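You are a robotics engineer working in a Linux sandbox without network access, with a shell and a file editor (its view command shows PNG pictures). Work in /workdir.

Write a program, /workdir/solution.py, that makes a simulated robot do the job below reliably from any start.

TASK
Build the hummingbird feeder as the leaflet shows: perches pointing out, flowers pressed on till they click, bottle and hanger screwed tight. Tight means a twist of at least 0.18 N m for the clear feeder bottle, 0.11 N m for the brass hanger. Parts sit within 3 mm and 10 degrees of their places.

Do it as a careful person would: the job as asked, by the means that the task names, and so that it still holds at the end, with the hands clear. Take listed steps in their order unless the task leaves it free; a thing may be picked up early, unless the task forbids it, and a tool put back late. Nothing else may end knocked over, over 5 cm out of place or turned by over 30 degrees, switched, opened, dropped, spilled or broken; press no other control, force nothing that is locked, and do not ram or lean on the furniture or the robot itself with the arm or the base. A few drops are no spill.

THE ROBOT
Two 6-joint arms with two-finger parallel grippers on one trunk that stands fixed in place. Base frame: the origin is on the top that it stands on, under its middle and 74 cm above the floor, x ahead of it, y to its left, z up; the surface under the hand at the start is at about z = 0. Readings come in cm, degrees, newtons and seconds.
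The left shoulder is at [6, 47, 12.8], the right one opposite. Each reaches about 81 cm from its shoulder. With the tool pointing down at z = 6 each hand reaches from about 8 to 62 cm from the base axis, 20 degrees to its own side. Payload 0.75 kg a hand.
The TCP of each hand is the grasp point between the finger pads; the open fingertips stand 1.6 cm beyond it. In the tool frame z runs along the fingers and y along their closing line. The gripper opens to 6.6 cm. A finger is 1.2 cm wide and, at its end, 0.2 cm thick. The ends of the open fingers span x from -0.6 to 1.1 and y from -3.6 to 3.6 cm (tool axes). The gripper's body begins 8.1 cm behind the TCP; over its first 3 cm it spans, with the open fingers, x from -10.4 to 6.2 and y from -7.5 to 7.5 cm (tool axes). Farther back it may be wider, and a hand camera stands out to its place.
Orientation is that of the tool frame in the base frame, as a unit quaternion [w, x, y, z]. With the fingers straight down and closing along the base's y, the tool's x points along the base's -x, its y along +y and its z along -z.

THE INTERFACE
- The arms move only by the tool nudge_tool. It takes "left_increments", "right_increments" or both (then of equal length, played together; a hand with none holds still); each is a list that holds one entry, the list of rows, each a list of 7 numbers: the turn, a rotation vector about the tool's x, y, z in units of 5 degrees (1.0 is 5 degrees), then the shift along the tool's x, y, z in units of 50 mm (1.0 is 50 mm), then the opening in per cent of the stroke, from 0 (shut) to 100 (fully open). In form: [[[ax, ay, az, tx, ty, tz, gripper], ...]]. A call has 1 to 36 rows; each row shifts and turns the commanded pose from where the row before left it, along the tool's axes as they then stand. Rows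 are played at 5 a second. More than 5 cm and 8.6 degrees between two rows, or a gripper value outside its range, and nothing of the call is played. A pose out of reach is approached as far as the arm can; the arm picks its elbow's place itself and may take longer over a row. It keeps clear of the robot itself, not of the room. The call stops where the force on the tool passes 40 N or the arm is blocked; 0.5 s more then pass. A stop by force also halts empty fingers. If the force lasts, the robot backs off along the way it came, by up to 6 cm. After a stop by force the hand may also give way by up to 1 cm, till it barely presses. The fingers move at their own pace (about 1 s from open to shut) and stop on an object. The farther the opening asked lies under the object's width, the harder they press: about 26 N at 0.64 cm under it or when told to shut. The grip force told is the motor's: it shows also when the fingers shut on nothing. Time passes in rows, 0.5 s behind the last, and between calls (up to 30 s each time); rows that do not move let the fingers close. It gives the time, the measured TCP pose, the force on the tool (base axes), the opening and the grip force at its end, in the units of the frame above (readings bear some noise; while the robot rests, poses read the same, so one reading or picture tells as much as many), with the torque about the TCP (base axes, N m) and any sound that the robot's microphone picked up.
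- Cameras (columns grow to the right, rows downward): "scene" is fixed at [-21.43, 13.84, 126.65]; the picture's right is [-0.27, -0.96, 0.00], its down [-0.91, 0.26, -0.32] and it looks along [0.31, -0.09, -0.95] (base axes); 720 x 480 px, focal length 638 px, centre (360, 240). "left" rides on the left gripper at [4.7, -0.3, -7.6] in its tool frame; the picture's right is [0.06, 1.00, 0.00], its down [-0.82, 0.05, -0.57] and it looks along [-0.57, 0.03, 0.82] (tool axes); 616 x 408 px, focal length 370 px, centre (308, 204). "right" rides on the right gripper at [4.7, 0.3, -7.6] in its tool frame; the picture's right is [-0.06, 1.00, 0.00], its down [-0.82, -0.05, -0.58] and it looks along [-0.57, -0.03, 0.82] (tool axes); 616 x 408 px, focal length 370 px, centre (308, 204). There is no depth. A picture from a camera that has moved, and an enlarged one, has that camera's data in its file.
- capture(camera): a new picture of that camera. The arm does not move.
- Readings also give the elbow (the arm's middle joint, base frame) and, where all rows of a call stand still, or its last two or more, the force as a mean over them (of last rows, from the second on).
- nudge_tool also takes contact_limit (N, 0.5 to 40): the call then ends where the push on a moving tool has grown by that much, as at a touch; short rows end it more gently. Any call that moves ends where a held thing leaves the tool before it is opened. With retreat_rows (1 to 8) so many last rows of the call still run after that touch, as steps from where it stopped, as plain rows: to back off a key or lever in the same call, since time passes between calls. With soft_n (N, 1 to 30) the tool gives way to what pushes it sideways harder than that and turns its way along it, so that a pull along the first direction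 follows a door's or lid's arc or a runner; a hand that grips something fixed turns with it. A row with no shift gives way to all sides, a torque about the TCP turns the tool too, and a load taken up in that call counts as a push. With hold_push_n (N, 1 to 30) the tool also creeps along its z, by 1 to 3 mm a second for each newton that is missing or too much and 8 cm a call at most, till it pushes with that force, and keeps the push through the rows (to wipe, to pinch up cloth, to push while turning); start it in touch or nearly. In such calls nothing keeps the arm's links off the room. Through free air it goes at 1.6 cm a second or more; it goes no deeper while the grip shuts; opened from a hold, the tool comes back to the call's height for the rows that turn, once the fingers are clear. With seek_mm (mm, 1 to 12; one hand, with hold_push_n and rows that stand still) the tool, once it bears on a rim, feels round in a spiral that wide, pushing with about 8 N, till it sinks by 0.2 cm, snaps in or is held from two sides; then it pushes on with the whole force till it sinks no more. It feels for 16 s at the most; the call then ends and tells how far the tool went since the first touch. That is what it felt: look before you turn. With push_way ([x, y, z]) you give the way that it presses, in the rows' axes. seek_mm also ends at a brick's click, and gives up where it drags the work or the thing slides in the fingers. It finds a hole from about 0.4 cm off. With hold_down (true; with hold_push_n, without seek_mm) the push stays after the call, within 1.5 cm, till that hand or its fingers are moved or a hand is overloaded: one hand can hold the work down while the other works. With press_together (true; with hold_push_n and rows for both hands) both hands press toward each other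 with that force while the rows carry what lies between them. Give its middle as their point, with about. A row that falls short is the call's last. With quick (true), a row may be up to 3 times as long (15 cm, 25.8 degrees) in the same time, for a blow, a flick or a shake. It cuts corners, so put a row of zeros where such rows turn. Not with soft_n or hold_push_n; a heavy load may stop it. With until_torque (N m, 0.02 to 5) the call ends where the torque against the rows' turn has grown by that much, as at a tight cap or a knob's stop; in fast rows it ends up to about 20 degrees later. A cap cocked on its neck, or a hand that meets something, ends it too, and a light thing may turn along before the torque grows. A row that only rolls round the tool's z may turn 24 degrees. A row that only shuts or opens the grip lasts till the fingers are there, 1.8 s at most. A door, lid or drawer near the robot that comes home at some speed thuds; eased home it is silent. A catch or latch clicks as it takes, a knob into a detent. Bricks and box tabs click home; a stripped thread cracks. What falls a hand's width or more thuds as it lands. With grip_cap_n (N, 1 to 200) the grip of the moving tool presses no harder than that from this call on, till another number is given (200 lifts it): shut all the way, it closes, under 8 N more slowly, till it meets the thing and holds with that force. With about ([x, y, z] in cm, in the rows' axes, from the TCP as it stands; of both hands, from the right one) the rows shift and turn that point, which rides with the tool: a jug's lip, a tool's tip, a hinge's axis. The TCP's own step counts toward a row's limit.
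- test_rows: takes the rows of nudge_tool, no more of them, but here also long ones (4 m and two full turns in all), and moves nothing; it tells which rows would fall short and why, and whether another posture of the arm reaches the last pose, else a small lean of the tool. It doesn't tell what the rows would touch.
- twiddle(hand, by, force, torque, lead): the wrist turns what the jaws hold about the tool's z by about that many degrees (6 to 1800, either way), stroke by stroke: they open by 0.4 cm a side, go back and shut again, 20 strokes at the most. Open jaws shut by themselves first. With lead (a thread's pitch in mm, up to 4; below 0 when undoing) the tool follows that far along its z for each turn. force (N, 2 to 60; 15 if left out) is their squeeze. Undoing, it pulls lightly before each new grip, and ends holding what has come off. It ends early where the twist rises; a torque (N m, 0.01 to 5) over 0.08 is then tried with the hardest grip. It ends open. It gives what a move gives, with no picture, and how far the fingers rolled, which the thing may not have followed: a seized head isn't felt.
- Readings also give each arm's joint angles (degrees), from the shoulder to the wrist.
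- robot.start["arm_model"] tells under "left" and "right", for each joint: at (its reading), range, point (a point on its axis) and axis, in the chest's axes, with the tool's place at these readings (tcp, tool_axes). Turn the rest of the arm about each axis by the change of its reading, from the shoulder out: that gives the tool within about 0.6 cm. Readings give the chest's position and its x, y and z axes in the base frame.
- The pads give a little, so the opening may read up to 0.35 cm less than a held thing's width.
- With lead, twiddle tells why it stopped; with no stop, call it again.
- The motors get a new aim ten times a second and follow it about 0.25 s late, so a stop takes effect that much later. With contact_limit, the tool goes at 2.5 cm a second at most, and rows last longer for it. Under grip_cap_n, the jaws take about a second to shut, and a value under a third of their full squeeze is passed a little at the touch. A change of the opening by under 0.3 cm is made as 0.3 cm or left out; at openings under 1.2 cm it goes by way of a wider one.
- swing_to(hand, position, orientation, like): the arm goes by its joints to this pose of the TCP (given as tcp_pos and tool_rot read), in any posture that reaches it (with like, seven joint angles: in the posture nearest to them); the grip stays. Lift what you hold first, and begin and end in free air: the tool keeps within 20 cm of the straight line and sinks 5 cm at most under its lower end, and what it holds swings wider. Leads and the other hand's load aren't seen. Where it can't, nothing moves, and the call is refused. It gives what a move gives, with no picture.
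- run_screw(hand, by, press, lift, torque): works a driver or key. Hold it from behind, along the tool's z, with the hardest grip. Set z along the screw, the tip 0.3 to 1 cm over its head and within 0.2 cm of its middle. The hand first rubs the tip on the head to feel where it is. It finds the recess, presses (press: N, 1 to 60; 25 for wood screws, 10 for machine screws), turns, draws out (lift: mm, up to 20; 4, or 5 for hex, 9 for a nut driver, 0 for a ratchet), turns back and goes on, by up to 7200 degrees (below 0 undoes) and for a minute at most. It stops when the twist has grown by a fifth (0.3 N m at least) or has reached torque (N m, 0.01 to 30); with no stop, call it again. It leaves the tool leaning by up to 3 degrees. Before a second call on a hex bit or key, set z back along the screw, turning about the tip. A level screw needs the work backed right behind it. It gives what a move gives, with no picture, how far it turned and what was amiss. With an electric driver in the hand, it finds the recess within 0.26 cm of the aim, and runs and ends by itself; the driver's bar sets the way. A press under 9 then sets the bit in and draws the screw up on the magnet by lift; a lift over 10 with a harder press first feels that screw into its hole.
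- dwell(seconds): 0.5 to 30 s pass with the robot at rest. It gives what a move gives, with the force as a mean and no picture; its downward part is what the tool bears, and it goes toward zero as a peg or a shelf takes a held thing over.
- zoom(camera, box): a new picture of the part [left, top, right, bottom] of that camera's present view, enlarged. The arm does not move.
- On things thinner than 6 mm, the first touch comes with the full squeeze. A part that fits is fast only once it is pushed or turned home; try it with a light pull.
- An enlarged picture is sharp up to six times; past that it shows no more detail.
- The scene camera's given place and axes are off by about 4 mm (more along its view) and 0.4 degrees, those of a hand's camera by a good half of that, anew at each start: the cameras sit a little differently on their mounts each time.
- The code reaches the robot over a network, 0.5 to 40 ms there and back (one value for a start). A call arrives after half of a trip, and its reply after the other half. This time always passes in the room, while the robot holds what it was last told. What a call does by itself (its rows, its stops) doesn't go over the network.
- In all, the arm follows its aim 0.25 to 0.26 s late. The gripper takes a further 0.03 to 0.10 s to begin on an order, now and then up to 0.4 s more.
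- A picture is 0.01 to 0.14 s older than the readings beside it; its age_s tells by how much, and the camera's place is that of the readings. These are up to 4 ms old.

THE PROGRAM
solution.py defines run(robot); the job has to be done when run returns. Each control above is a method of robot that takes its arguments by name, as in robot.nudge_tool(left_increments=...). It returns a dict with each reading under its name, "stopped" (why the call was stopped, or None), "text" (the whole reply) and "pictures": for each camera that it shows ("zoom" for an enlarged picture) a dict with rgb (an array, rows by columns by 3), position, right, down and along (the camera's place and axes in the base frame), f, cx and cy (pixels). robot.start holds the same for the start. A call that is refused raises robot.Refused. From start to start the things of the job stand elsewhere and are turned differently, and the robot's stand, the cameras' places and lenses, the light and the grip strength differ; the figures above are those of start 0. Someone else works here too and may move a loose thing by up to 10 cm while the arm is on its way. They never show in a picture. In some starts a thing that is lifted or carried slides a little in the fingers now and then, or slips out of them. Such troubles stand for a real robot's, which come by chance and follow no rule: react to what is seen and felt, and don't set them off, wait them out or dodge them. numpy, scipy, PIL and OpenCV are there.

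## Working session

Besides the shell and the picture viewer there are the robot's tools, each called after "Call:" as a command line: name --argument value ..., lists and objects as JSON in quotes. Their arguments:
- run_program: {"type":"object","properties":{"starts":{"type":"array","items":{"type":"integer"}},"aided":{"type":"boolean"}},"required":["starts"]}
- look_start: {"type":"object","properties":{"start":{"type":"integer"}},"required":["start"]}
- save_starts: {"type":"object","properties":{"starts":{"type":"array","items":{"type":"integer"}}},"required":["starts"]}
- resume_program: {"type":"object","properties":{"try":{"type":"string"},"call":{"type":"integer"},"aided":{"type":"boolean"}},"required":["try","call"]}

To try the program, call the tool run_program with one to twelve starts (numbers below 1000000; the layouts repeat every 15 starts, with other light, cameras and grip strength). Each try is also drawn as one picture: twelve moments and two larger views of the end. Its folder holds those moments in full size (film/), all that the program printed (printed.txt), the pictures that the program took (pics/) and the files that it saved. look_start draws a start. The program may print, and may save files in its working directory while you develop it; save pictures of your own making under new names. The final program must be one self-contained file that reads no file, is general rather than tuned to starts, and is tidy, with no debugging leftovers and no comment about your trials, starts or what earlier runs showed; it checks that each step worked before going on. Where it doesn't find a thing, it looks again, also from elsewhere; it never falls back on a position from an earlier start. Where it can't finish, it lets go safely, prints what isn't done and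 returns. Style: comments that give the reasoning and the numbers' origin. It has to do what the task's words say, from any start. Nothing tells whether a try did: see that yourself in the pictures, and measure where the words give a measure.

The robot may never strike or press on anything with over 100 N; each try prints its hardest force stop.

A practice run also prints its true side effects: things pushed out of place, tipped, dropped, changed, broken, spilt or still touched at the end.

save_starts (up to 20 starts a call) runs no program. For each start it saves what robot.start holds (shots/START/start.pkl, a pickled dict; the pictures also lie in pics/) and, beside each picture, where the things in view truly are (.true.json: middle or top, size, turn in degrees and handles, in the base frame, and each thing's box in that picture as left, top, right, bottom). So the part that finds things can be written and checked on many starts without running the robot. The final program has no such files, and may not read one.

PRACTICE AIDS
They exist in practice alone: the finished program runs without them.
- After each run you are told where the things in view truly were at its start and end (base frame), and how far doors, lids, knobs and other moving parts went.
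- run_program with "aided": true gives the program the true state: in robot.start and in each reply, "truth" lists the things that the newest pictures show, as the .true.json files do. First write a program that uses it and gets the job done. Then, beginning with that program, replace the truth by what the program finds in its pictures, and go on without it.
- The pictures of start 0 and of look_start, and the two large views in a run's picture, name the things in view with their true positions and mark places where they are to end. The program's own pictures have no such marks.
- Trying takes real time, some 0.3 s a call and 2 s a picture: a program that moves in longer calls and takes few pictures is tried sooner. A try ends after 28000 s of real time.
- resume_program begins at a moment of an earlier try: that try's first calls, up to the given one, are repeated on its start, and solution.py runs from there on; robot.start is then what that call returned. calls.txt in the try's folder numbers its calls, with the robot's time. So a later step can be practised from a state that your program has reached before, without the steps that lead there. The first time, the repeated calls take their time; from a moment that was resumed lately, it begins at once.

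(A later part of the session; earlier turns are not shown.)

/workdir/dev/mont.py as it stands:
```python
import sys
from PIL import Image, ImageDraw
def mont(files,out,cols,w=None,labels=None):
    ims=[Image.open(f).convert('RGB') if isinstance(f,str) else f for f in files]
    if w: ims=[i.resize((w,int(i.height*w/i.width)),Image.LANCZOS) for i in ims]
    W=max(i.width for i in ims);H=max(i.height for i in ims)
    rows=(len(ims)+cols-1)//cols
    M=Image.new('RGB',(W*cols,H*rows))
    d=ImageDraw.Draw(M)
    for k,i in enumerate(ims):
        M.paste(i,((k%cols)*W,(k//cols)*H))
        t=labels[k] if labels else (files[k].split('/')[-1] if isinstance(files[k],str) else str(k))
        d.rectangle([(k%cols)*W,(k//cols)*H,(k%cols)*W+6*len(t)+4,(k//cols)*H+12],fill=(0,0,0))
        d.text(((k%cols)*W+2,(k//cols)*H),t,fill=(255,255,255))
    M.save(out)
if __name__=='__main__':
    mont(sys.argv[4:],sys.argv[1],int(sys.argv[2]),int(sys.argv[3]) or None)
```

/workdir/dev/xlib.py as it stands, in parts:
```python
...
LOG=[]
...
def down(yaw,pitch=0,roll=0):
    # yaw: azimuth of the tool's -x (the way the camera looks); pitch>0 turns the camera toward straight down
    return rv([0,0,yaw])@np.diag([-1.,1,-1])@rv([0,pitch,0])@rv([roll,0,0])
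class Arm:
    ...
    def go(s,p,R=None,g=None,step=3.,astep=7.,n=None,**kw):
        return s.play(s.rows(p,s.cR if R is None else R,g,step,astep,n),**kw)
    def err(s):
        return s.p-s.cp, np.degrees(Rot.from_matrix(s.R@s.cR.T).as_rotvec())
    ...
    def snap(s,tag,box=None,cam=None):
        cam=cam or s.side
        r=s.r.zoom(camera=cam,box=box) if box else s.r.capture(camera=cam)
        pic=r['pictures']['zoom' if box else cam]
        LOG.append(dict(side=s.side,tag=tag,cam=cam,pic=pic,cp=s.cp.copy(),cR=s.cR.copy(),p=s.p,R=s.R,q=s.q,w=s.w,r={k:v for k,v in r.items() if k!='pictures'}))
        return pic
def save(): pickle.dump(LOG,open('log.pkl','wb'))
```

Call:
run_program --starts '[0]'

```text
start 0: the program ran to its end; ended at 50 s after 69 calls; force stops 0; side effects: none; picture: runs/003_start0/film.png
truly, at the start (base frame, cm): feeder base middle [17.6, 4.3, 2.0], turned -81.0 degrees; green perch middle [18.2, 21.4, 0.8], turned -127.0 degrees; green perch middle [20.5, 30.3, 0.8], turned -82.0 degrees; green perch middle [19.7, 37.2, 0.8], turned -117.0 degrees; green perch middle [25.6, 22.0, 0.8], turned -97.0 degrees; green perch middle [27.3, 30.9, 0.8], turned -88.0 degrees; black gasket middle [4.1, -14.1, 2.0], turned -96.0 degrees; red ant guard cup middle [17.8, -24.1, 1.0], turned -79.0 degrees; yellow flower middle [4.1, 16.2, 0.8], turned -125.0 degrees; yellow flower middle [10.9, 30.8, 0.8], turned -80.0 degrees; yellow flower middle [-2.5, 32.1, 0.8], turned -96.0 degrees; yellow flower middle [3.9, 21.7, 0.8], turned -123.0 degrees; yellow flower middle [1.5, 27.5, 0.8], turned -105.0 degrees; clear feeder bottle middle [19.0, -15.3, 7.1], turned -120.0 degrees; brass hanger middle [5.0, -30.2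, 2.1], turned -73.0 degrees; leaflet middle [43.6, 15.5, 13.3], turned -85.0 degrees
truly, at the end (base frame, cm): feeder base middle [17.6, 4.3, 2.0], turned -81.0 degrees; green perch middle [18.2, 21.4, 0.8], turned -127.0 degrees; green perch middle [20.5, 30.3, 0.8], turned -82.0 degrees; black gasket middle [4.1, -14.1, 2.0], turned -96.0 degrees; red ant guard cup middle [17.8, -24.1, 1.0], turned -79.0 degrees; yellow flower middle [4.1, 16.2, 0.8], turned -125.0 degrees; yellow flower middle [10.9, 30.8, 0.8], turned -80.0 degrees; yellow flower middle [-2.5, 32.1, 0.8], turned -96.0 degrees; yellow flower middle [3.9, 21.7, 0.8], turned -123.0 degrees; yellow flower middle [1.5, 27.5, 0.8], turned -105.0 degrees; clear feeder bottle middle [19.0, -15.3, 7.1], turned -120.0 degrees; brass hanger middle [5.0, -30.2, 2.1], turned -73.0 degrees; gasket rest middle [4.1, -14.1, 0.9], turned -96.0 degrees; leaflet middle [43.6, 15.5, 13.3], turned -85.0 degrees
 12.4  0.  95.1 -0.5 73.5 -2.3] F [-0.3  1.1 -3.2] w 6.6
s2 left cmd [17.6  8.  12.5] err [ 0.09  0.18 -0.68] [ 1.08 -0.11  0.06] q [73.5 12.4  0.  95.1 -0.5 73.5 -2.3] F [-1.3  2.4 -2.8] w 6.6
s2 left cmd [17.6  8.  12.6] err [ 0.06  0.24 -0.73] [ 1.24 -0.09  0.06] q [73.5 12.4  0.  95.  -0.5 73.7 -2.3] F [-1.5  3.9 -4.1] w 6.6
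s2 left cmd [17.6  8.  12.5] err [ 0.06  0.23 -0.62] [ 1.24 -0.09  0.06] q [73.5 12.4  0.  95.  -0.5 73.7 -2.3] F [ 0.8 -1.5 -1. ] w 6.6
s2 left cmd [17.6  8.  12.4] err [ 0.07  0.22 -0.51] [ 1.24 -0.09  0.06] q [73.5 12.4  0.  95.  -0.5 73.7 -2.3] F [ 0.9 -1.9  0.3] w 6.6
s2 left cmd [17.6  8.  12.3] err [ 0.09  0.13 -0.39] [ 0.84 -0.22  0.06] q [73.5 12.4  0.  95.  -0.5 73.5 -2.3] F [ 0.  -2.4  1. ] w 6.6
s2 left cmd [17.6  8.  12.2] err [ 0.09  0.12 -0.28] [ 0.84 -0.22  0.06] q [73.5 12.4  0.  95.  -0.5 73.4 -2.3] F [ 0.9 -2.   0.2] w 6.6
s2 left cmd [17.6  8.  12.1] err [ 0.11  0.07 -0.22] [ 0.68 -0.24  0.06] q [73.5 12.4  0.  95.  -0.5 73.3 -2.3] F [-0.3 -4.3  1.7] w 6.6
s2 left cmd [17.6  8.  12. ] err [ 0.12  0.03 -0.12] [ 0.61 -0.33  0.06] q [73.5 12.4  0.  95.  -0.5 73.1 -2.3] F [ 0.9 -1.9  1.3] w 6.6
s2 left cmd [17.6  8.  11.9] err [ 0.15 -0.05 -0.04] [ 0.38 -0.44  0.13] q [73.5 12.4  0.  95.  -0.5 72.9 -2.3] F [ 1.7 -4.1  3.7] w 6.6
s2 left cmd [17.6  8.  11.8] err [ 0.15 -0.05  0.02] [ 0.29 -0.37  0.13] q [73.5 12.4  0.  95.2 -0.5 72.7 -2.3] F [ 0.7 -4.7  2.7] w 6.6
s2 left cmd [17.6  8.  11.7] err [ 0.16 -0.06  0.04] [ 0.29 -0.37  0.13] q [73.5 12.4  0.  95.3 -0.5 72.5 -2.3] F [ 0.9 -4.2  2.3] w 6.6
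s2 left cmd [17.6  8.  11.8] err [ 0.16 -0.06 -0.07] [ 0.29 -0.37  0.13] q [73.5 12.4  0.  95.3 -0.5 72.5 -2.3] F [-0.2 -5.2  1.8] w 6.6
s2 left cmd [17.6  8.  11.9] err [ 0.16 -0.05 -0.18] [ 0.29 -0.37  0.13] q [73.5 12.4  0.  95.4 -0.5 72.5 -2.3] F [0.8 0.1 1. ] w 6.6
s2 left cmd [17.6  8.  12. ] err [ 0.14  0.   -0.3 ] [ 0.38 -0.44  0.13] q [73.5 12.4  0.  95.4 -0.5 72.6 -2.3] F [-0.3 -1.  -0.2] w 6.6
real 15.298956394195557 46.4
taken ['stopped', 'text', 'taken', 'pictures']
real 0.5143887996673584
 left cmd [17.6  6.   8. ] err [ 0.19  0.46 -0.1 ] [ 0.84 -0.22  0.13] q [74.  17.8  0.  95.  -0.5 67.9 -1.7] F [-3.5  9.5 -0.7] w 6.6
 left cmd [17.6  6.   8. ] err [ 0.24  0.3  -0.17] [ 0.84 -0.22  0.13] q [74.  18.2  0.  94.7 -0.5 67.9 -1.7] F [-3.   9.8 -0.8] w 1.95
 left cmd [17.6  6.   8. ] err [ 0.24  0.28 -0.14] [ 0.84 -0.22  0.13] q [74.  18.2  0.  94.7 -0.5 68.  -1.7] F [-2.7  9.5 -0.8] w 0.0
every row is in reach
```

```bash
cd /workdir; ls runs runs/*3_start0; cat runs/*3_start0/printed.txt
```

```text
runs:
002_start0
003_start0

runs/003_start0:
calls.txt
film
film.png
log.pkl
pics
printed.txt
solution.py
/workdir/runs/003_start0 True 2
zero left cmd [30.82 32.45 24.79] err [0.02 0.03 0.  ] [-0.   -0.11 -0.  ] q [ 30.4 -13.    0.  100.3  -0.2  93.5  30.2] F [ 0.5 -1.   1.2] w 6.6
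zero left cmd [30.82 32.45 24.79] err [ 0.02  0.02 -0.01] [-0.   -0.11 -0.  ] q [ 30.4 -13.    0.  100.3  -0.2  93.4  30.2] F [ 1.5 -0.1  1.7] w 6.6
 left cmd [20. 20. 25.] err [-0.02  0.17 -0.26] [0.63 0.17 0.41] q [ 62.6 -10.2   0.   97.7  -0.2  93.2   3. ] F [-4.2  7.  -4.6] w 6.6
 left cmd [17.6  8.  12. ] err [ 0.18  0.49 -0.24] [ 1.16 -0.18  0.29] q [73.3 12.   0.  95.8 -0.5 73.3 -2.4] F [-3.3  9.3 -1.5] w 6.6
zero left cmd [17.6  8.  12. ] err [ 0.2   0.43 -0.26] [ 1.1  -0.27  0.22] q [73.3 12.1  0.  95.6 -0.5 73.3 -2.4] F [-1.8  9.  -1.2] w 6.6
zero left cmd [17.6  8.  12. ] err [ 0.2   0.41 -0.25] [ 1.1  -0.27  0.22] q [73.3 12.1  0.  95.6 -0.5 73.2 -2.4] F [-2.   7.6  0. ] w 6.6
s0 left cmd [17.7  8.  12. ] err [ 0.11  0.39 -0.24] [ 0.93 -0.29  0.22] q [73.3 12.2  0.  95.6 -0.5 73.2 -2.4] F [-2.2  6.6 -0.2] w 6.6
s0 left cmd [17.8  8.  12. ] err [ 0.06  0.34 -0.23] [ 1.   -0.2   0.13] q [73.2 12.2  0.  95.5 -0.5 73.2 -2.5] F [-3.   8.9 -0.9] w 6.6
s0 left cmd [17.9  8.  12. ] err [ 0.04  0.36 -0.21] [ 1.   -0.2   0.13] q [73.1 12.2  0.  95.5 -0.5 73.2 -2.7] F [-2.7  7.3 -2.5] w 6.6
s0 left cmd [18.  8. 12.] err [ 0.02  0.37 -0.21] [ 0.93 -0.29  0.22] q [73.  12.2  0.  95.4 -0.5 73.2 -2.8] F [-3.4  7.5 -2.2] w 6.6
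s0 left cmd [18.1  8.  12. ] err [-0.05  0.33 -0.22] [ 1.   -0.2   0.13] q [72.9 12.3  0.  95.4 -0.5 73.2 -2.8] F [-3.  10.2 -2.2] w 6.6
s0 left cmd [18.2  8.  12. ] err [-0.04  0.37 -0.23] [ 1.   -0.2   0.22] q [72.8 12.3  0.  95.3 -0.5 73.2 -2.9] F [-2.1  9.2 -3.4] w 6.6
s0 left cmd [18.1  8.  12. ] err [ 0.06  0.35 -0.22] [ 0.93 -0.29  0.22] q [72.8 12.3  0.  95.3 -0.5 73.2 -2.9] F [-2.2  7.8 -2.1] w 6.6
s0 left cmd [18.  8. 12.] err [ 0.14  0.34 -0.21] [ 0.93 -0.29  0.22] q [72.8 12.3  0.  95.3 -0.5 73.2 -2.9] F [-2.2  8.7 -0.7] w 6.6
s0 left cmd [17.9  8.  12. ] err [ 0.23  0.32 -0.2 ] [ 0.93 -0.29  0.22] q [72.8 12.3  0.  95.2 -0.5 73.2 -2.9] F [-2.2  7.4 -1.6] w 6.6
s0 left cmd [17.8  8.  12. ] err [ 0.21  0.26 -0.21] [ 0.93 -0.29  0.22] q [73.  12.3  0.  95.2 -0.5 73.3 -2.7] F [-2.2  7.9 -2.7] w 6.6
s0 left cmd [17.7  8.  12. ] err [ 0.23  0.22 -0.18] [ 0.93 -0.29  0.22] q [73.1 12.3  0.  95.2 -0.5 73.3 -2.6] F [-1.9  4.  -0.5] w 6.6
s0 left cmd [17.6  8.  12. ] err [ 0.24  0.21 -0.18] [ 0.93 -0.29  0.13] q [73.3 12.3  0.  95.2 -0.5 73.3 -2.5] F [-1.5  3.8 -0.4] w 6.6
s0 left cmd [17.5  8.  12. ] err [ 0.27  0.16 -0.16] [ 0.93 -0.29  0.13] q [73.4 12.3  0.  95.2 -0.5 73.3 -2.4] F [ 0.4  3.4 -0.1] w 6.6
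s0 left cmd [17.4  8.  12. ] err [ 0.22  0.11 -0.17] [ 0.93 -0.29  0.13] q [73.6 12.3  0.  95.2 -0.5 73.3 -2.1] F [0.  1.5 0. ] w 6.6
s0 left cmd [17.3  8.  12. ] err [ 0.31  0.11 -0.17] [ 0.93 -0.29  0.22] q [73.6 12.3  0.  95.2 -0.5 73.2 -2.1] F [-0.2 -0.1  0.6] w 6.6
s0 left cmd [17.4  8.  12. ] err [ 0.2   0.11 -0.18] [ 0.84 -0.22  0.22] q [73.6 12.4  0.  95.2 -0.5 73.2 -2.1] F [-0.3  2.4  0. ] w 6.6
s0 left cmd [17.5  8.  12. ] err [ 0.1   0.1  -0.18] [ 0.84 -0.22  0.22] q [73.6 12.4  0.  95.2 -0.5 73.2 -2.1] F [-0.7  1.3  0.4] w 6.6
s0 left cmd [17.6  8.  12. ] err [ 0.06  0.11 -0.18] [ 0.84 -0.22  0.13] q [73.6 12.4  0.  95.2 -0.5 73.2 -2.2] F [-1.6  3.4  0.7] w 6.6
s1 left cmd [17.6  8.1 12. ] err [ 0.07  0.02 -0.18] [ 0.84 -0.22  0.13] q [73.5 12.4  0.  95.2 -0.5 73.2 -2.2] F [ 0.  -1.7 -0.4] w 6.6
s1 left cmd [17.6  8.2 12. ] err [ 0.13 -0.06 -0.18] [ 0.84 -0.22  0.13] q [73.4 12.4  0.  95.2 -0.5 73.2 -2.3] F [ 0.9 -5.7  1.5] w 6.6
s1 left cmd [17.6  8.3 12. ] err [ 0.13 -0.14 -0.19] [ 0.84 -0.22  0.13] q [73.4 12.4  0.  95.2 -0.5 73.2 -2.3] F [ 1.5 -7.2  1.6] w 6.6
s1 left cmd [17.6  8.4 12. ] err [ 0.12 -0.1  -0.38] [ 1.07 -0.11  0.13] q [73.4 12.4  0.  95.6 -0.5 73.1 -2.4] F [ 2.2 -9.   1.3] w 6.6
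s1 left cmd [17.6  8.5 12. ] err [ 0.11 -0.03 -0.6 ] [ 1.24 -0.09  0.06] q [73.3 12.3  0.  96.  -0.5 72.9 -2.4] F [  2.7 -11.9   0.4] w 6.6
s1 left cmd [17.6  8.6 12. ] err [ 0.09 -0.07 -0.61] [ 1.08 -0.11  0.06] q [73.3 12.1  0.  96.4 -0.5 72.5 -2.5] F [  3.5 -11.7   0.7] w 6.6
s1 left cmd [17.6  8.5 12. ] err [ 0.09  0.05 -0.6 ] [ 1.08 -0.11  0.06] q [73.3 12.1  0.  96.4 -0.5 72.5 -2.5] F [  2.4 -10.   -1. ] w 6.6
s1 left cmd [17.6  8.4 12. ] err [ 0.09  0.15 -0.6 ] [ 1.08 -0.11  0.06] q [73.3 12.1  0.  96.4 -0.5 72.5 -2.5] F [ 1.6 -6.7 -1.4] w 6.6
s1 left cmd [17.6  8.3 12. ] err [ 0.09  0.25 -0.59] [ 1.08 -0.11  0.06] q [73.3 12.1  0.  96.4 -0.5 72.5 -2.4] F [-1.2  0.  -3.3] w 6.6
s1 left cmd [17.6  8.2 12. ] err [ 0.08  0.35 -0.57] [ 1.08 -0.11  0.06] q [73.3 12.1  0.  96.4 -0.5 72.6 -2.4] F [-1.8  3.6 -3.7] w 6.6
s1 left cmd [17.6  8.1 12. ] err [ 0.09  0.41 -0.56] [ 1.08 -0.11  0.06] q [73.3 12.1  0.  96.4 -0.5 72.6 -2.4] F [-1.2  7.2 -2.9] w 6.6
s1 left cmd [17.6  8.  12. ] err [ 0.09  0.32 -0.33] [ 0.68 -0.24  0.06] q [73.4 12.1  0.  95.9 -0.5 72.7 -2.4] F [-2.   8.3 -3.6] w 6.6
s1 left cmd [17.6  7.9 12. ] err [ 0.09  0.32 -0.23] [ 0.61 -0.33  0.06] q [73.4 12.1  0.  95.7 -0.5 72.7 -2.4] F [-2.   9.6 -1.9] w 6.6
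s1 left cmd [17.6  7.8 12. ] err [ 0.14  0.3  -0.18] [ 0.52 -0.26  0.06] q [73.4 12.2  0.  95.4 -0.5 72.8 -2.4] F [-3.1  9.5 -2.4] w 6.6
s1 left cmd [17.6  7.7 12. ] err [ 0.15  0.31 -0.24] [ 0.52 -0.26  0.06] q [73.4 12.4  0.  95.2 -0.5 72.8 -2.4] F [-3.2  9.7 -2.4] w 6.6
s1 left cmd [17.6  7.8 12. ] err [ 0.11  0.22 -0.23] [ 0.52 -0.26  0.06] q [73.5 12.4  0.  95.2 -0.5 72.9 -2.3] F [-2.2  7.7 -2.5] w 6.6
s1 left cmd [17.6  7.9 12. ] err [ 0.12  0.11 -0.22] [ 0.52 -0.26  0.06] q [73.5 12.4  0.  95.1 -0.5 72.9 -2.3] F [-0.9  4.7 -0.6] w 6.6
s1 left cmd [17.6  8.  12. ] err [ 0.12  0.01 -0.22] [ 0.52 -0.26  0.06] q [73.5 12.4  0.  95.1 -0.5 72.9 -2.3] F [ 0.6 -1.1 -0.5] w 6.6
s2 left cmd [17.6  8.  12.1] err [ 0.12  0.01 -0.32] [ 0.61 -0.33  0.06] q [73.5 12.4  0.  95.1 -0.5 72.9 -2.3] F [ 1.8 -2.8 -1.1] w 6.6
s2 left cmd [17.6  8.  12.2] err [ 0.12  0.02 -0.42] [ 0.61 -0.33  0.06] q [73.5 12.4  0.  95.1 -0.5 72.9 -2.3] F [ 2.5 -2.8 -0.2] w 6.6
s2 left cmd [17.6  8.  12.3] err [ 0.11  0.1  -0.51] [ 0.75 -0.15  0.06] q [73.5 12.4  0.  95.1 -0.5 73.1 -2.3] F [-1.1  1.1 -2.8] w 6.6
s2 left cmd [17.6  8.  12.4] err [ 0.09  0.19 -0.59] [ 1.08 -0.11  0.06] q [73.5 12.4  0.  95.1 -0.5 73.5 -2.3] F [-0.3  1.1 -3.2] w 6.6
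s2 left cmd [17.6  8.  12.5] err [ 0.09  0.18 -0.68] [ 1.08 -0.11  0.06] q [73.5 12.4  0.  95.1 -0.5 73.5 -2.3] F [-1.3  2.4 -2.8] w 6.6
s2 left cmd [17.6  8.  12.6] err [ 0.06  0.24 -0.73] [ 1.24 -0.09  0.06] q [73.5 12.4  0.  95.  -0.5 73.7 -2.3] F [-1.5  3.9 -4.1] w 6.6
s2 left cmd [17.6  8.  12.5] err [ 0.06  0.23 -0.62] [ 1.24 -0.09  0.06] q [73.5 12.4  0.  95.  -0.5 73.7 -2.3] F [ 0.8 -1.5 -1. ] w 6.6
s2 left cmd [17.6  8.  12.4] err [ 0.07  0.22 -0.51] [ 1.24 -0.09  0.06] q [73.5 12.4  0.  95.  -0.5 73.7 -2.3] F [ 0.9 -1.9  0.3] w 6.6
s2 left cmd [17.6  8.  12.3] err [ 0.09  0.13 -0.39] [ 0.84 -0.22  0.06] q [73.5 12.4  0.  95.  -0.5 73.5 -2.3] F [ 0.  -2.4  1. ] w 6.6
s2 left cmd [17.6  8.  12.2] err [ 0.09  0.12 -0.28] [ 0.84 -0.22  0.06] q [73.5 12.4  0.  95.  -0.5 73.4 -2.3] F [ 0.9 -2.   0.2] w 6.6
s2 left cmd [17.6  8.  12.1] err [ 0.11  0.07 -0.22] [ 0.68 -0.24  0.06] q [73.5 12.4  0.  95.  -0.5 73.3 -2.3] F [-0.3 -4.3  1.7] w 6.6
s2 left cmd [17.6  8.  12. ] err [ 0.12  0.03 -0.12] [ 0.61 -0.33  0.06] q [73.5 12.4  0.  95.  -0.5 73.1 -2.3] F [ 0.9 -1.9  1.3] w 6.6
s2 left cmd [17.6  8.  11.9] err [ 0.15 -0.05 -0.04] [ 0.38 -0.44  0.13] q [73.5 12.4  0.  95.  -0.5 72.9 -2.3] F [ 1.7 -4.1  3.7] w 6.6
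s2 left cmd [17.6  8.  11.8] err [ 0.15 -0.05  0.02] [ 0.29 -0.37  0.13] q [73.5 12.4  0.  95.2 -0.5 72.7 -2.3] F [ 0.7 -4.7  2.7] w 6.6
s2 left cmd [17.6  8.  11.7] err [ 0.16 -0.06  0.04] [ 0.29 -0.37  0.13] q [73.5 12.4  0.  95.3 -0.5 72.5 -2.3] F [ 0.9 -4.2  2.3] w 6.6
s2 left cmd [17.6  8.  11.8] err [ 0.16 -0.06 -0.07] [ 0.29 -0.37  0.13] q [73.5 12.4  0.  95.3 -0.5 72.5 -2.3] F [-0.2 -5.2  1.8] w 6.6
s2 left cmd [17.6  8.  11.9] err [ 0.16 -0.05 -0.18] [ 0.29 -0.37  0.13] q [73.5 12.4  0.  95.4 -0.5 72.5 -2.3] F [0.8 0.1 1. ] w 6.6
s2 left cmd [17.6  8.  12. ] err [ 0.14  0.   -0.3 ] [ 0.38 -0.44  0.13] q [73.5 12.4  0.  95.4 -0.5 72.6 -2.3] F [-0.3 -1.  -0.2] w 6.6
real 15.298956394195557 46.4
taken ['stopped', 'text', 'taken', 'pictures']
real 0.5143887996673584
 left cmd [17.6  6.   8. ] err [ 0.19  0.46 -0.1 ] [ 0.84 -0.22  0.13] q [74.  17.8  0.  95.  -0.5 67.9 -1.7] F [-3.5  9.5 -0.7] w 6.6
 left cmd [17.6  6.   8. ] err [ 0.24  0.3  -0.17] [ 0.84 -0.22  0.13] q [74.  18.2  0.  94.7 -0.5 67.9 -1.7] F [-3.   9.8 -0.8] w 1.95
 left cmd [17.6  6.   8. ] err [ 0.24  0.28 -0.14] [ 0.84 -0.22  0.13] q [74.  18.2  0.  94.7 -0.5 68.  -1.7] F [-2.7  9.5 -0.8] w 0.0
every row is in reach
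```

```bash
cd /workdir; ls runs/003_start0/pics; python3 dev/mont.py dev/m1.png 2 0 runs/003_start0/pics/06[3-9]_left.png
```

```text
000_left.json
000_left.png
000_right.json
000_right.png
000_scene.json
000_scene.png
070_left.json
070_left.png
071_left.json
071_left.png
073_left.json
073_left.png
075_left.json
075_left.png
077_left.json
077_left.pngTraceback (most recent call last):
  File "/workdir/dev/mont.py", line 17, in <module>
    mont(sys.argv[4:],sys.argv[1],int(sys.argv[2]),int(sys.argv[3]) or None)
    ~~~~^^^^^^^^^^^^^^^^^^^^^^^^^^^^^^^^^^^^^^^^^^^^^^^^^^^^^^^^^^^^^^^^^^^^
  File "/workdir/dev/mont.py", line 4, in mont
    ims=[Image.open(f).convert('RGB') if isinstance(f,str) else f for f in files]
         ~~~~~~~~~~^^^
    fp = builtins.open(filename, "rb")
FileNotFoundError: [Errno 2] No such file or directory: 'runs/003_start0/pics/06[3-9]_left.png'
```

View /workdir/dev/m1.png

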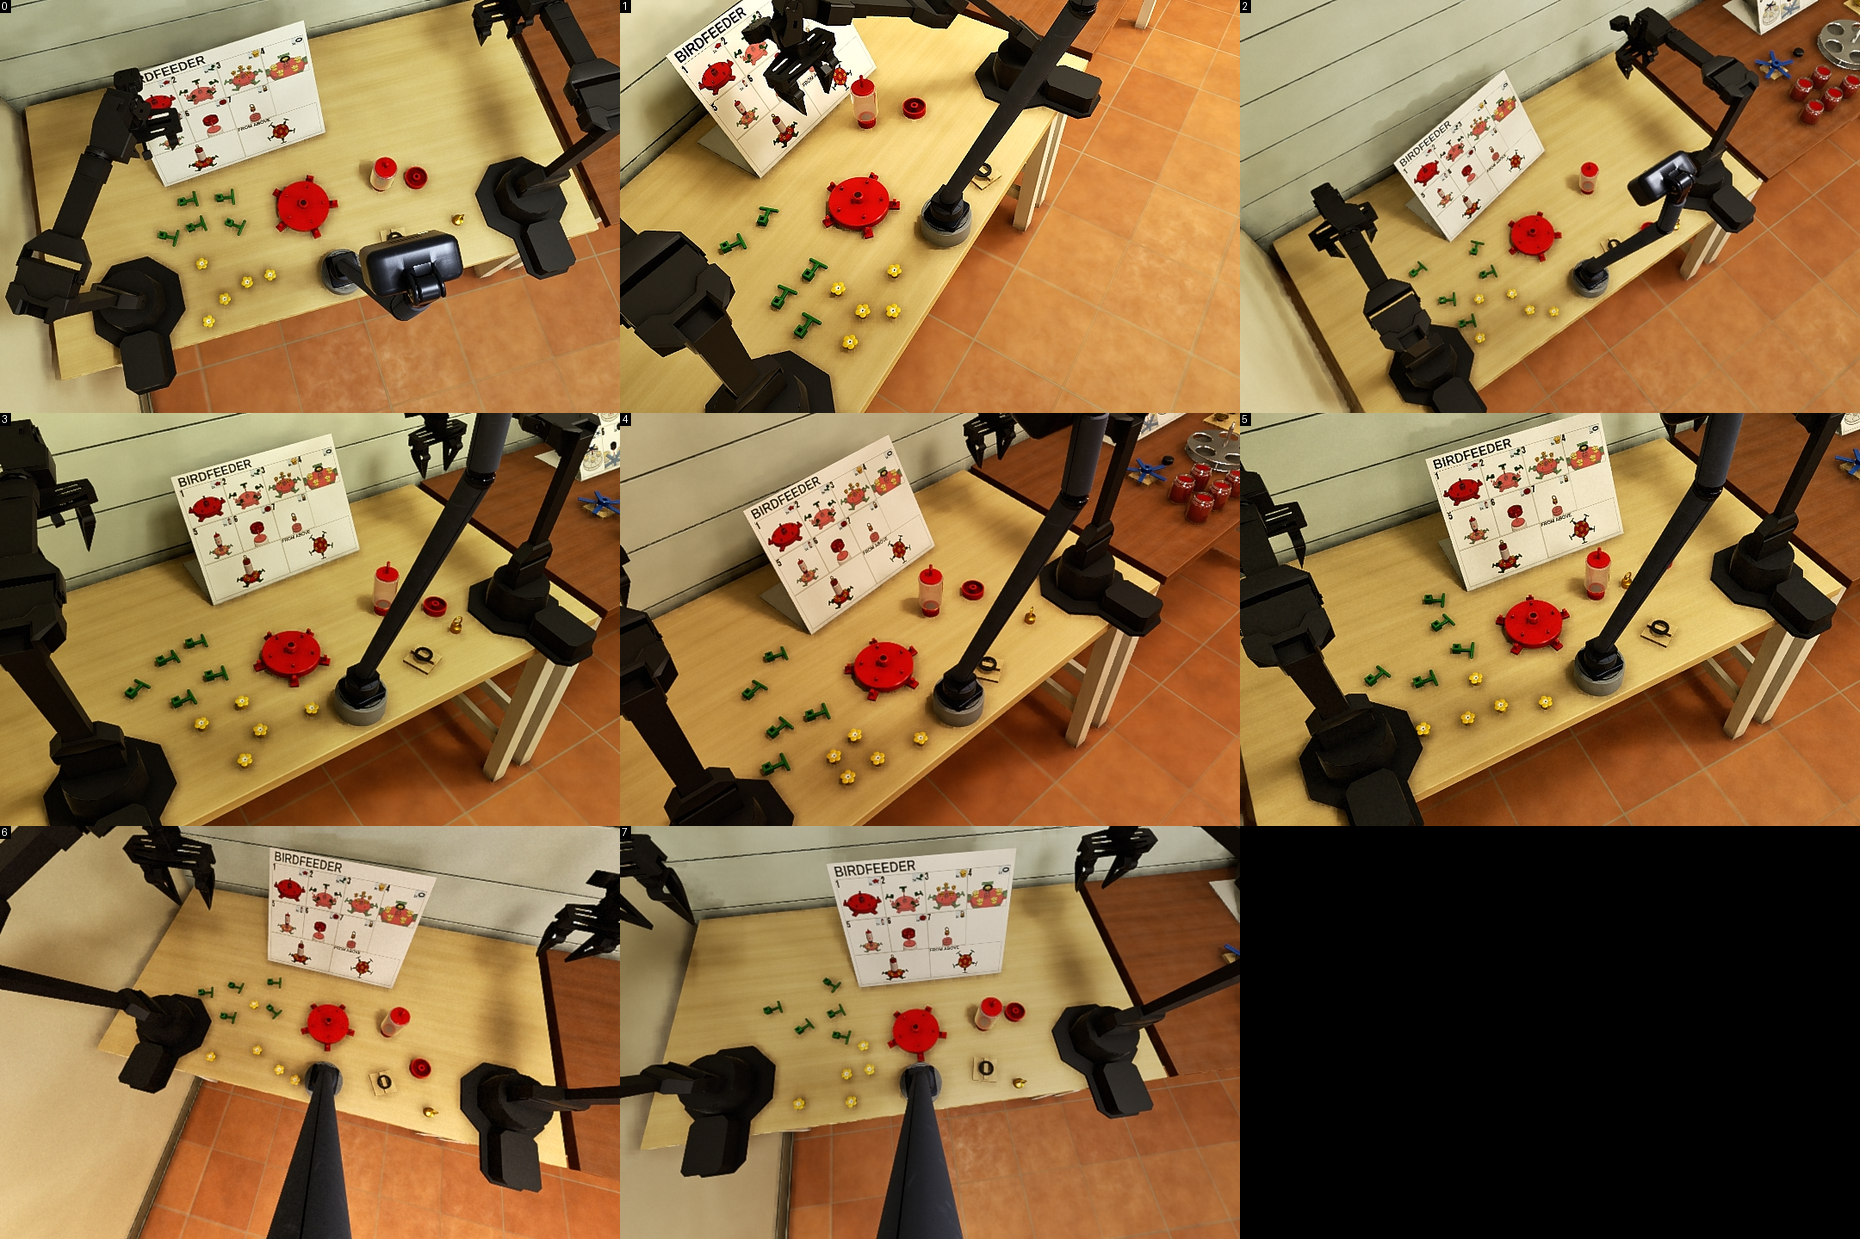

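```bash
cd /workdir; python3 dev/mont.py dev/m1.png 2 0 runs/003_start0/pics/07[1357]_left.png
```

```text
(no output)
```

View /workdir/dev/m1.png

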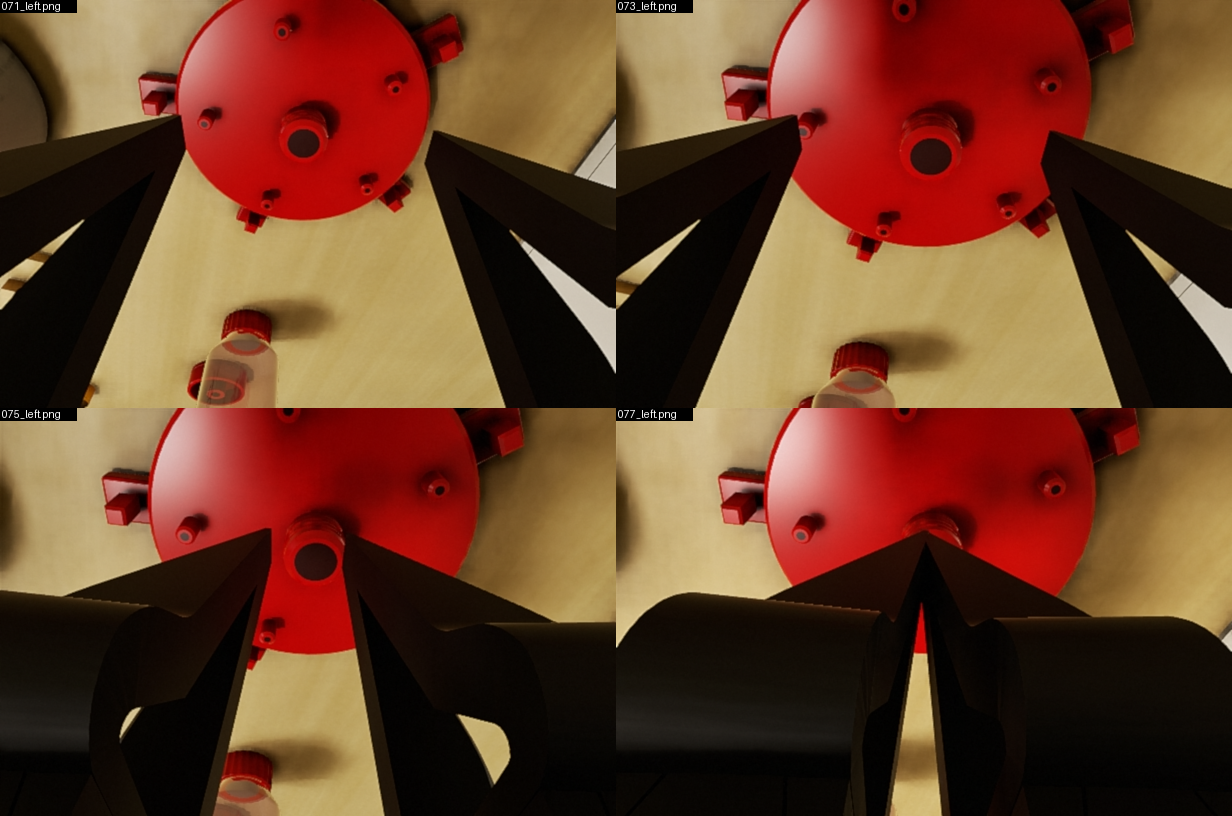

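```bash
cd /workdir; cat > dev/x2.py <<'EOF'
def look(A,target,yaw,pitch,dist,tag,box=None):
    # put the target on the ray through image row ~110
    R=down(yaw,pitch); cam=np.array([4.7,0,-7.6]); ray=np.array([-0.36,0,0.93])
    p=np.array(target)-R@(cam+ray*dist)
    A.go([A.cp[0],A.cp[1],max(A.cp[2],p[2],18)]);A.go([p[0],p[1],A.cp[2]],R);A.go(p,R);A.go(p,R)
    print(tag,p,A.err()[0])
    A.snap(tag)
    A.snap(tag,box=box or [188,30,428,190])
def run(robot):
    L=Arm(robot,'left');Rr=Arm(robot,'right')
    L.go([22,32,25],down(-70))
    look(L,[18.2,21.4,.8],-70,-35,16,'perch')
    look(L,[4.1,16.2,.8],-80,-40,16,'flower')
    look(L,[17.6,4.3,2],-76,-40,22,'base',[138,0,478,225])
    L.go([18,20,25],down(-70));L.go([22,32,25],down(-70))
    Rr.go([25,-30,25],down(60))
    look(Rr,[4.1,-14.1,1.5],90,-35,17,'gasket')
    look(Rr,[4.1,-14.1,1.5],90,10,17,'gasket')
    look(Rr,[5,-30.2,2],150,-30,17,'hanger')
    look(Rr,[17.8,-24.1,1],50,-25,17,'cup')
    look(Rr,[19,-15.3,7],100,-40,24,'bottle',[138,0,478,225])
    look(Rr,[19,-15.3,13],70,-40,18,'bottle')
    Rr.go([22,-25,28],down(70))
    Rr.go([20,-10,25],down(0))
    L.go([20,22,22],down(-90,-55));L.snap('grip')
    Rr.go([20,-10,25],down(90));L.snap('grip')
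    Rr.go([20,-10,25],down(90),g=25);L.snap('grip')
    L.go([20,22,22],down(-120,-45));L.snap('mast')
    save()
EOF
cat dev/xlib.py dev/x2.py > solution.py
```

```text
(no output)
```

Call:
run_program --starts '[0]'

```text
start 0: the program ran to its end; ended at 68 s after 68 calls; force stops 0; side effects: none; picture: runs/004_start0/film.png
truly, at the start (base frame, cm): feeder base middle [17.6, 4.3, 2.0], turned -81.0 degrees; green perch middle [18.2, 21.4, 0.8], turned -127.0 degrees; green perch middle [20.5, 30.3, 0.8], turned -82.0 degrees; green perch middle [19.7, 37.2, 0.8], turned -117.0 degrees; green perch middle [25.6, 22.0, 0.8], turned -97.0 degrees; green perch middle [27.3, 30.9, 0.8], turned -88.0 degrees; black gasket middle [4.1, -14.1, 2.0], turned -96.0 degrees; red ant guard cup middle [17.8, -24.1, 1.0], turned -79.0 degrees; yellow flower middle [4.1, 16.2, 0.8], turned -125.0 degrees; yellow flower middle [10.9, 30.8, 0.8], turned -80.0 degrees; yellow flower middle [-2.5, 32.1, 0.8], turned -96.0 degrees; yellow flower middle [3.9, 21.7, 0.8], turned -123.0 degrees; yellow flower middle [1.5, 27.5, 0.8], turned -105.0 degrees; clear feeder bottle middle [19.0, -15.3, 7.1], turned -120.0 degrees; brass hanger middle [5.0, -30.2, 2.1], turned -73.0 degrees; leaflet middle [43.6, 15.5, 13.3], turned -85.0 degrees
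truly, at the end (base frame, cm): feeder base middle [17.6, 4.3, 2.0], turned -81.0 degrees; green perch middle [18.2, 21.4, 0.8], turned -127.0 degrees; green perch middle [20.5, 30.3, 0.8], turned -82.0 degrees; green perch middle [19.7, 37.2, 0.8], turned -117.0 degrees; green perch middle [25.6, 22.0, 0.8], turned -97.0 degrees; green perch middle [27.3, 30.9, 0.8], turned -88.0 degrees; black gasket middle [4.1, -14.1, 2.0], turned -96.0 degrees; red ant guard cup middle [17.8, -24.1, 1.0], turned -79.0 degrees; yellow flower middle [4.1, 16.2, 0.8], turned -125.0 degrees; yellow flower middle [10.9, 30.8, 0.8], turned -80.0 degrees; yellow flower middle [-2.5, 32.1, 0.8], turned -96.0 degrees; yellow flower middle [3.9, 21.7, 0.8], turned -123.0 degrees; yellow flower middle [1.5, 27.5, 0.8], turned -105.0 degrees; clear feeder bottle middle [19.0, -15.3, 7.1], turned -120.0 degrees; brass hanger middle [5.0, -30.2, 2.1], turned -73.0 degrees; leaflet middle [43.6, 15.5, 13.3], turned -85.0 degrees
perch [16.47 26.14  6.16] [ 0.27 -0.13  0.22]
STOP stopped in row 2 (left hand): the arm was blocked (upper arm on something outside); the commanded pose is now the measured one
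flower [ 3.15 21.61  5.7 ] [13.24  5.45 -0.03]
base [15.   14.71  9.78] [14.28  7.79 -0.83]
gasket [  4.1  -19.97   7.41] [ 0.37 -0.23 -0.04]
gasket [  4.1  -14.07   9.83] [ 0.28 -0.04 -0.1 ]
hanger [  9.62 -32.87   8.4 ] [ 0.14 -0.14  0.43]
cup [ 14.74 -27.74   7.84] [ 0.16 -0.21  0.51]
bottle [ 21.17 -27.59  15.74] [ 0.04 -0.11  0.49]
bottle [ 16.52 -22.1   18.86] [ 0.08 -0.14  0.18]
```

```bash
cd /workdir; python3 dev/mont.py dev/m1.png 3 0 runs/004_start0/pics/*_zoom.png; ls runs/004_start0/pics/*.png | tail -5;  python3 dev/mont.py dev/m2.png 2 0 $(ls runs/004_start0/pics/*_left.png | tail -4)
```

```text
runs/004_start0/pics/068_zoom.png
runs/004_start0/pics/073_left.png
runs/004_start0/pics/075_left.png
runs/004_start0/pics/077_left.png
runs/004_start0/pics/080_left.png
```

View /workdir/dev/m1.png

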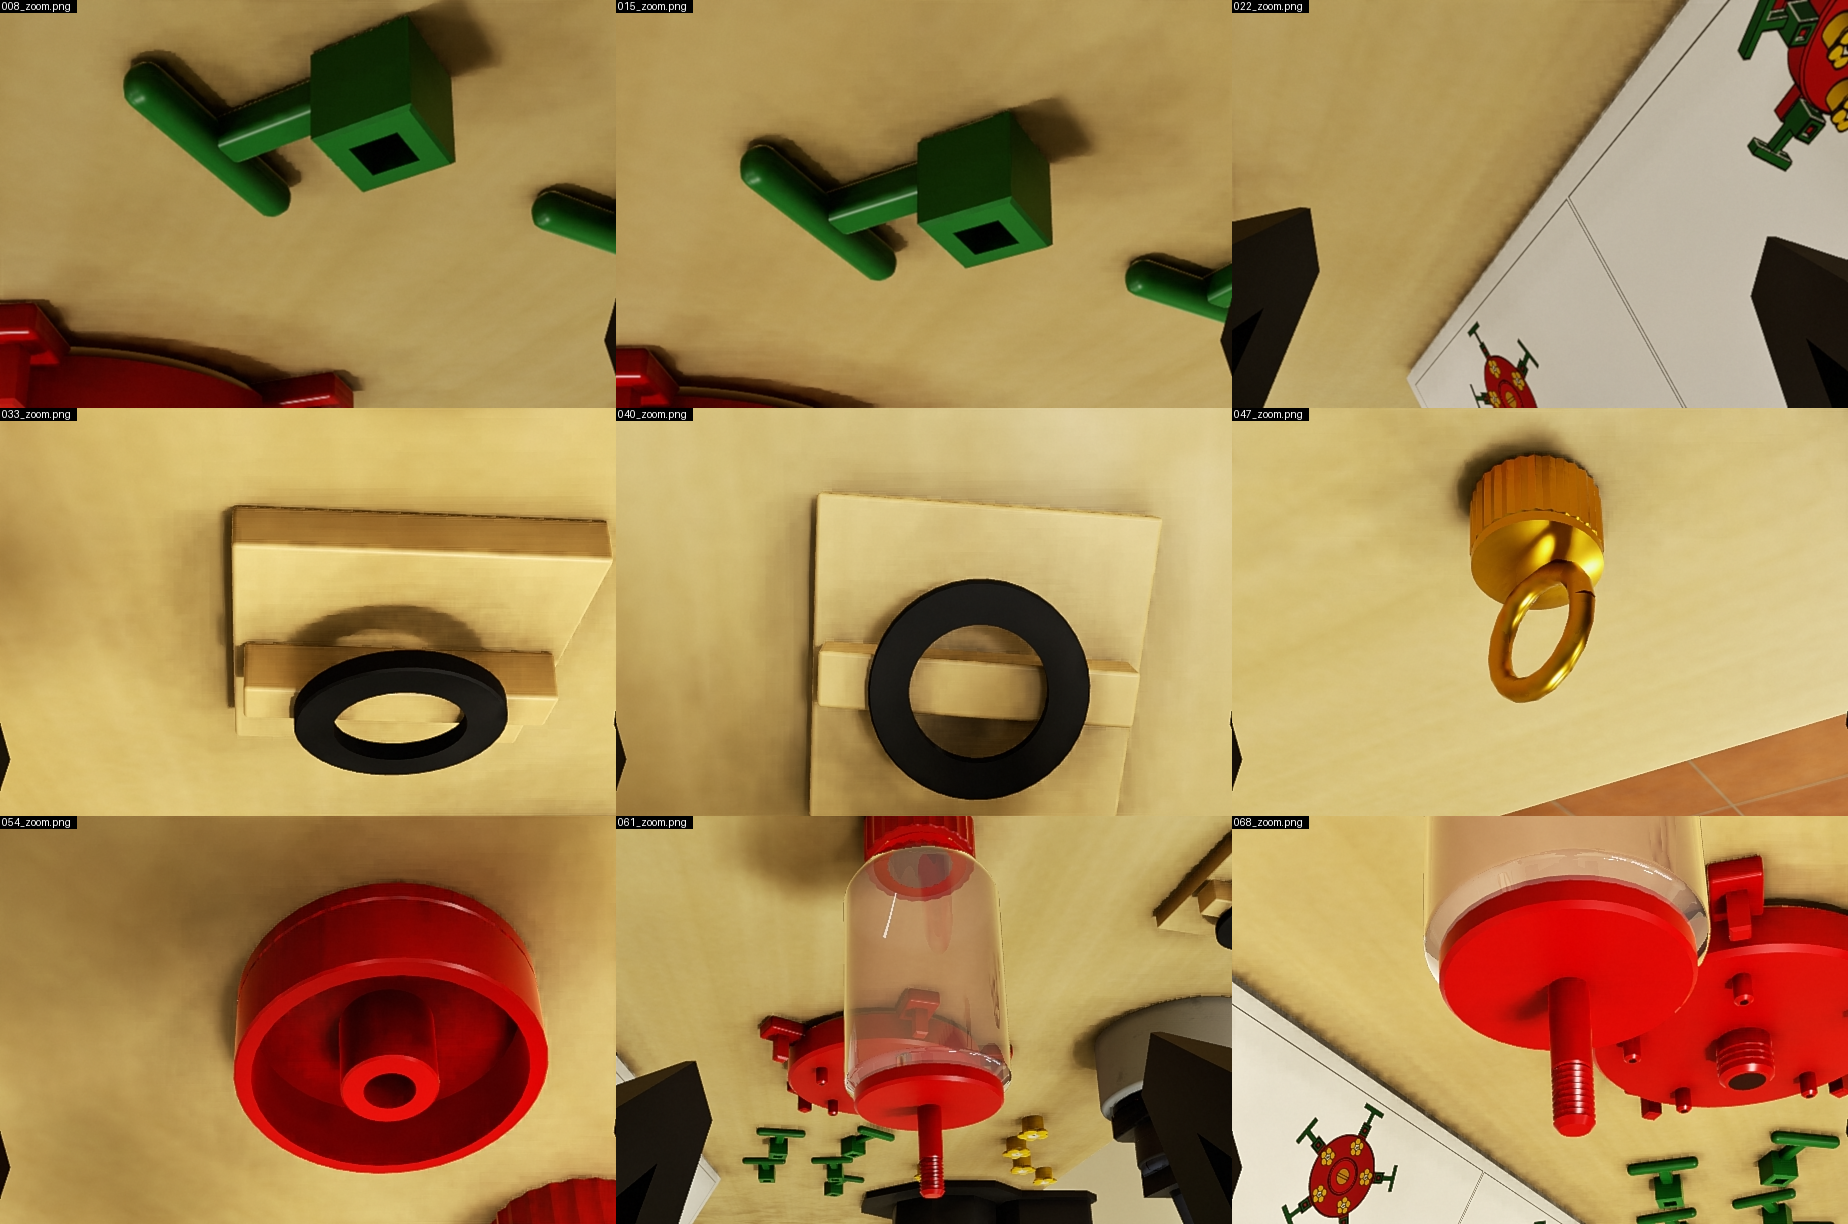

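View /workdir/dev/m2.png

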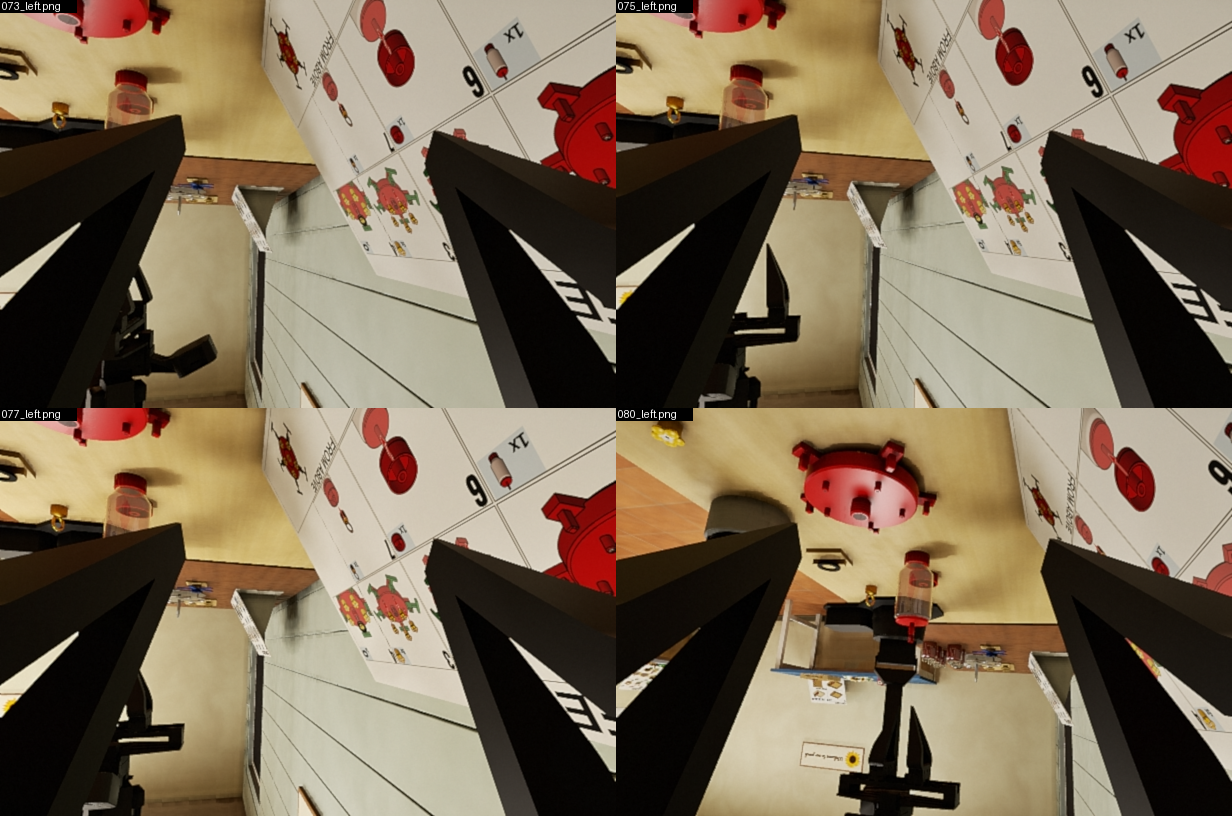

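```bash
cd /workdir; python3 - <<'EOF'
import pickle
L=pickle.load(open('runs/004_start0/log.pkl','rb'))
for e in L:
    if e['r']['stopped']: print(e['r']['text'])
EOF
```

```text
time: 9.8
left_tcp_pos: [16.61, 26.34, 17.51]
left_tool_rot: [0.246, 0.539, 0.788, -0.167]
left_ft_force: [1.9, -2.8, 0.3]
left_moment: [-0.14, -0.17, 0.02]
left_gripper_width: 6.6
left_grasp_force: 0.0
left_joint angles: [57.6, -46.7, 0.0, 143.9, 8.1, 49.1, -14.6]
left_elbow: [-3.5, 62.0, 37.69]
right_tcp_pos: [39.51, -47.03, 20.32]
right_tool_rot: [-0.006, 0.001, 1.0, 0.0]
right_ft_force: [1.8, 0.4, 1.0]
right_moment: [-0.08, 0.2, -0.03]
right_gripper_width: 6.6
right_grasp_force: 0.0
right_joint angles: [0.0, -3.8, 0.0, 99.3, 0.0, 85.4, 0.0]
right_elbow: [9.9, -47.0, 43.11]
left joints allow a turn about the tool's z of: [160.0, -190.0]
the left upper arm leant on something, up to 58 N
chest position: [-0.01, 0.01, 12.79]
chest axes: [[1.0, 0.0, -0.0001], [0.0, 1.0, -0.0001], [0.0001, 0.0001, 1.0]]
hardest press of base, trunk or arm so far: 58 N
stops so far: 1
stopped in row 2 (left hand): the arm was blocked (upper arm on something outside); the commanded pose is now the measured one
```

```bash
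cd /workdir; cat > dev/x3.py <<'EOF'
def proj(pic,P):
    d=np.array(P)-pic['position'];z=d@pic['along'];return np.array([pic['cx']+pic['f']*(d@pic['right'])/z,pic['cy']+pic['f']*(d@pic['down'])/z]),z
def zoom_at(A,sc,P,size,tag):
    uv,z=proj(sc,P);h=max(40,size*sc['f']/z/2);w=1.5*h
    c=np.clip(uv,[w,h],[720-w,480-h])
    A.snap(tag,box=[int(c[0]-w),int(c[1]-h),int(c[0]+w),int(c[1]+h)],cam='scene')
def run(robot):
    L=Arm(robot,'left');Rr=Arm(robot,'right')
    sc=robot.start['pictures']['scene'];seen=set()
    LOG.append(dict(start={k:v for k,v in robot.start.items() if k!='pictures'}))
    for t in robot.start['truth']:
        if t['name'] in seen or t['name']=='leaflet': continue
        seen.add(t['name']);zoom_at(L,sc,t['centre'],max(t['size'])*1.1,t['name']);LOG[-1]['thing']=t
    if sc['position'][0]<-60:
        az=np.degrees(np.arctan2(*(np.array([25,-30])-sc['position'][:2])[::-1]))
        for yaw,g in ((az+90,100),(az,100),(az,20)):
            Rr.go([25,-30,18],down(yaw),g=g);Rr.go(Rr.cp);zoom_at(Rr,sc,Rr.p+[0,0,11],30,'hand')
    save()
EOF
cat dev/xlib.py dev/x3.py > solution.py
```

```text
(no output)
```

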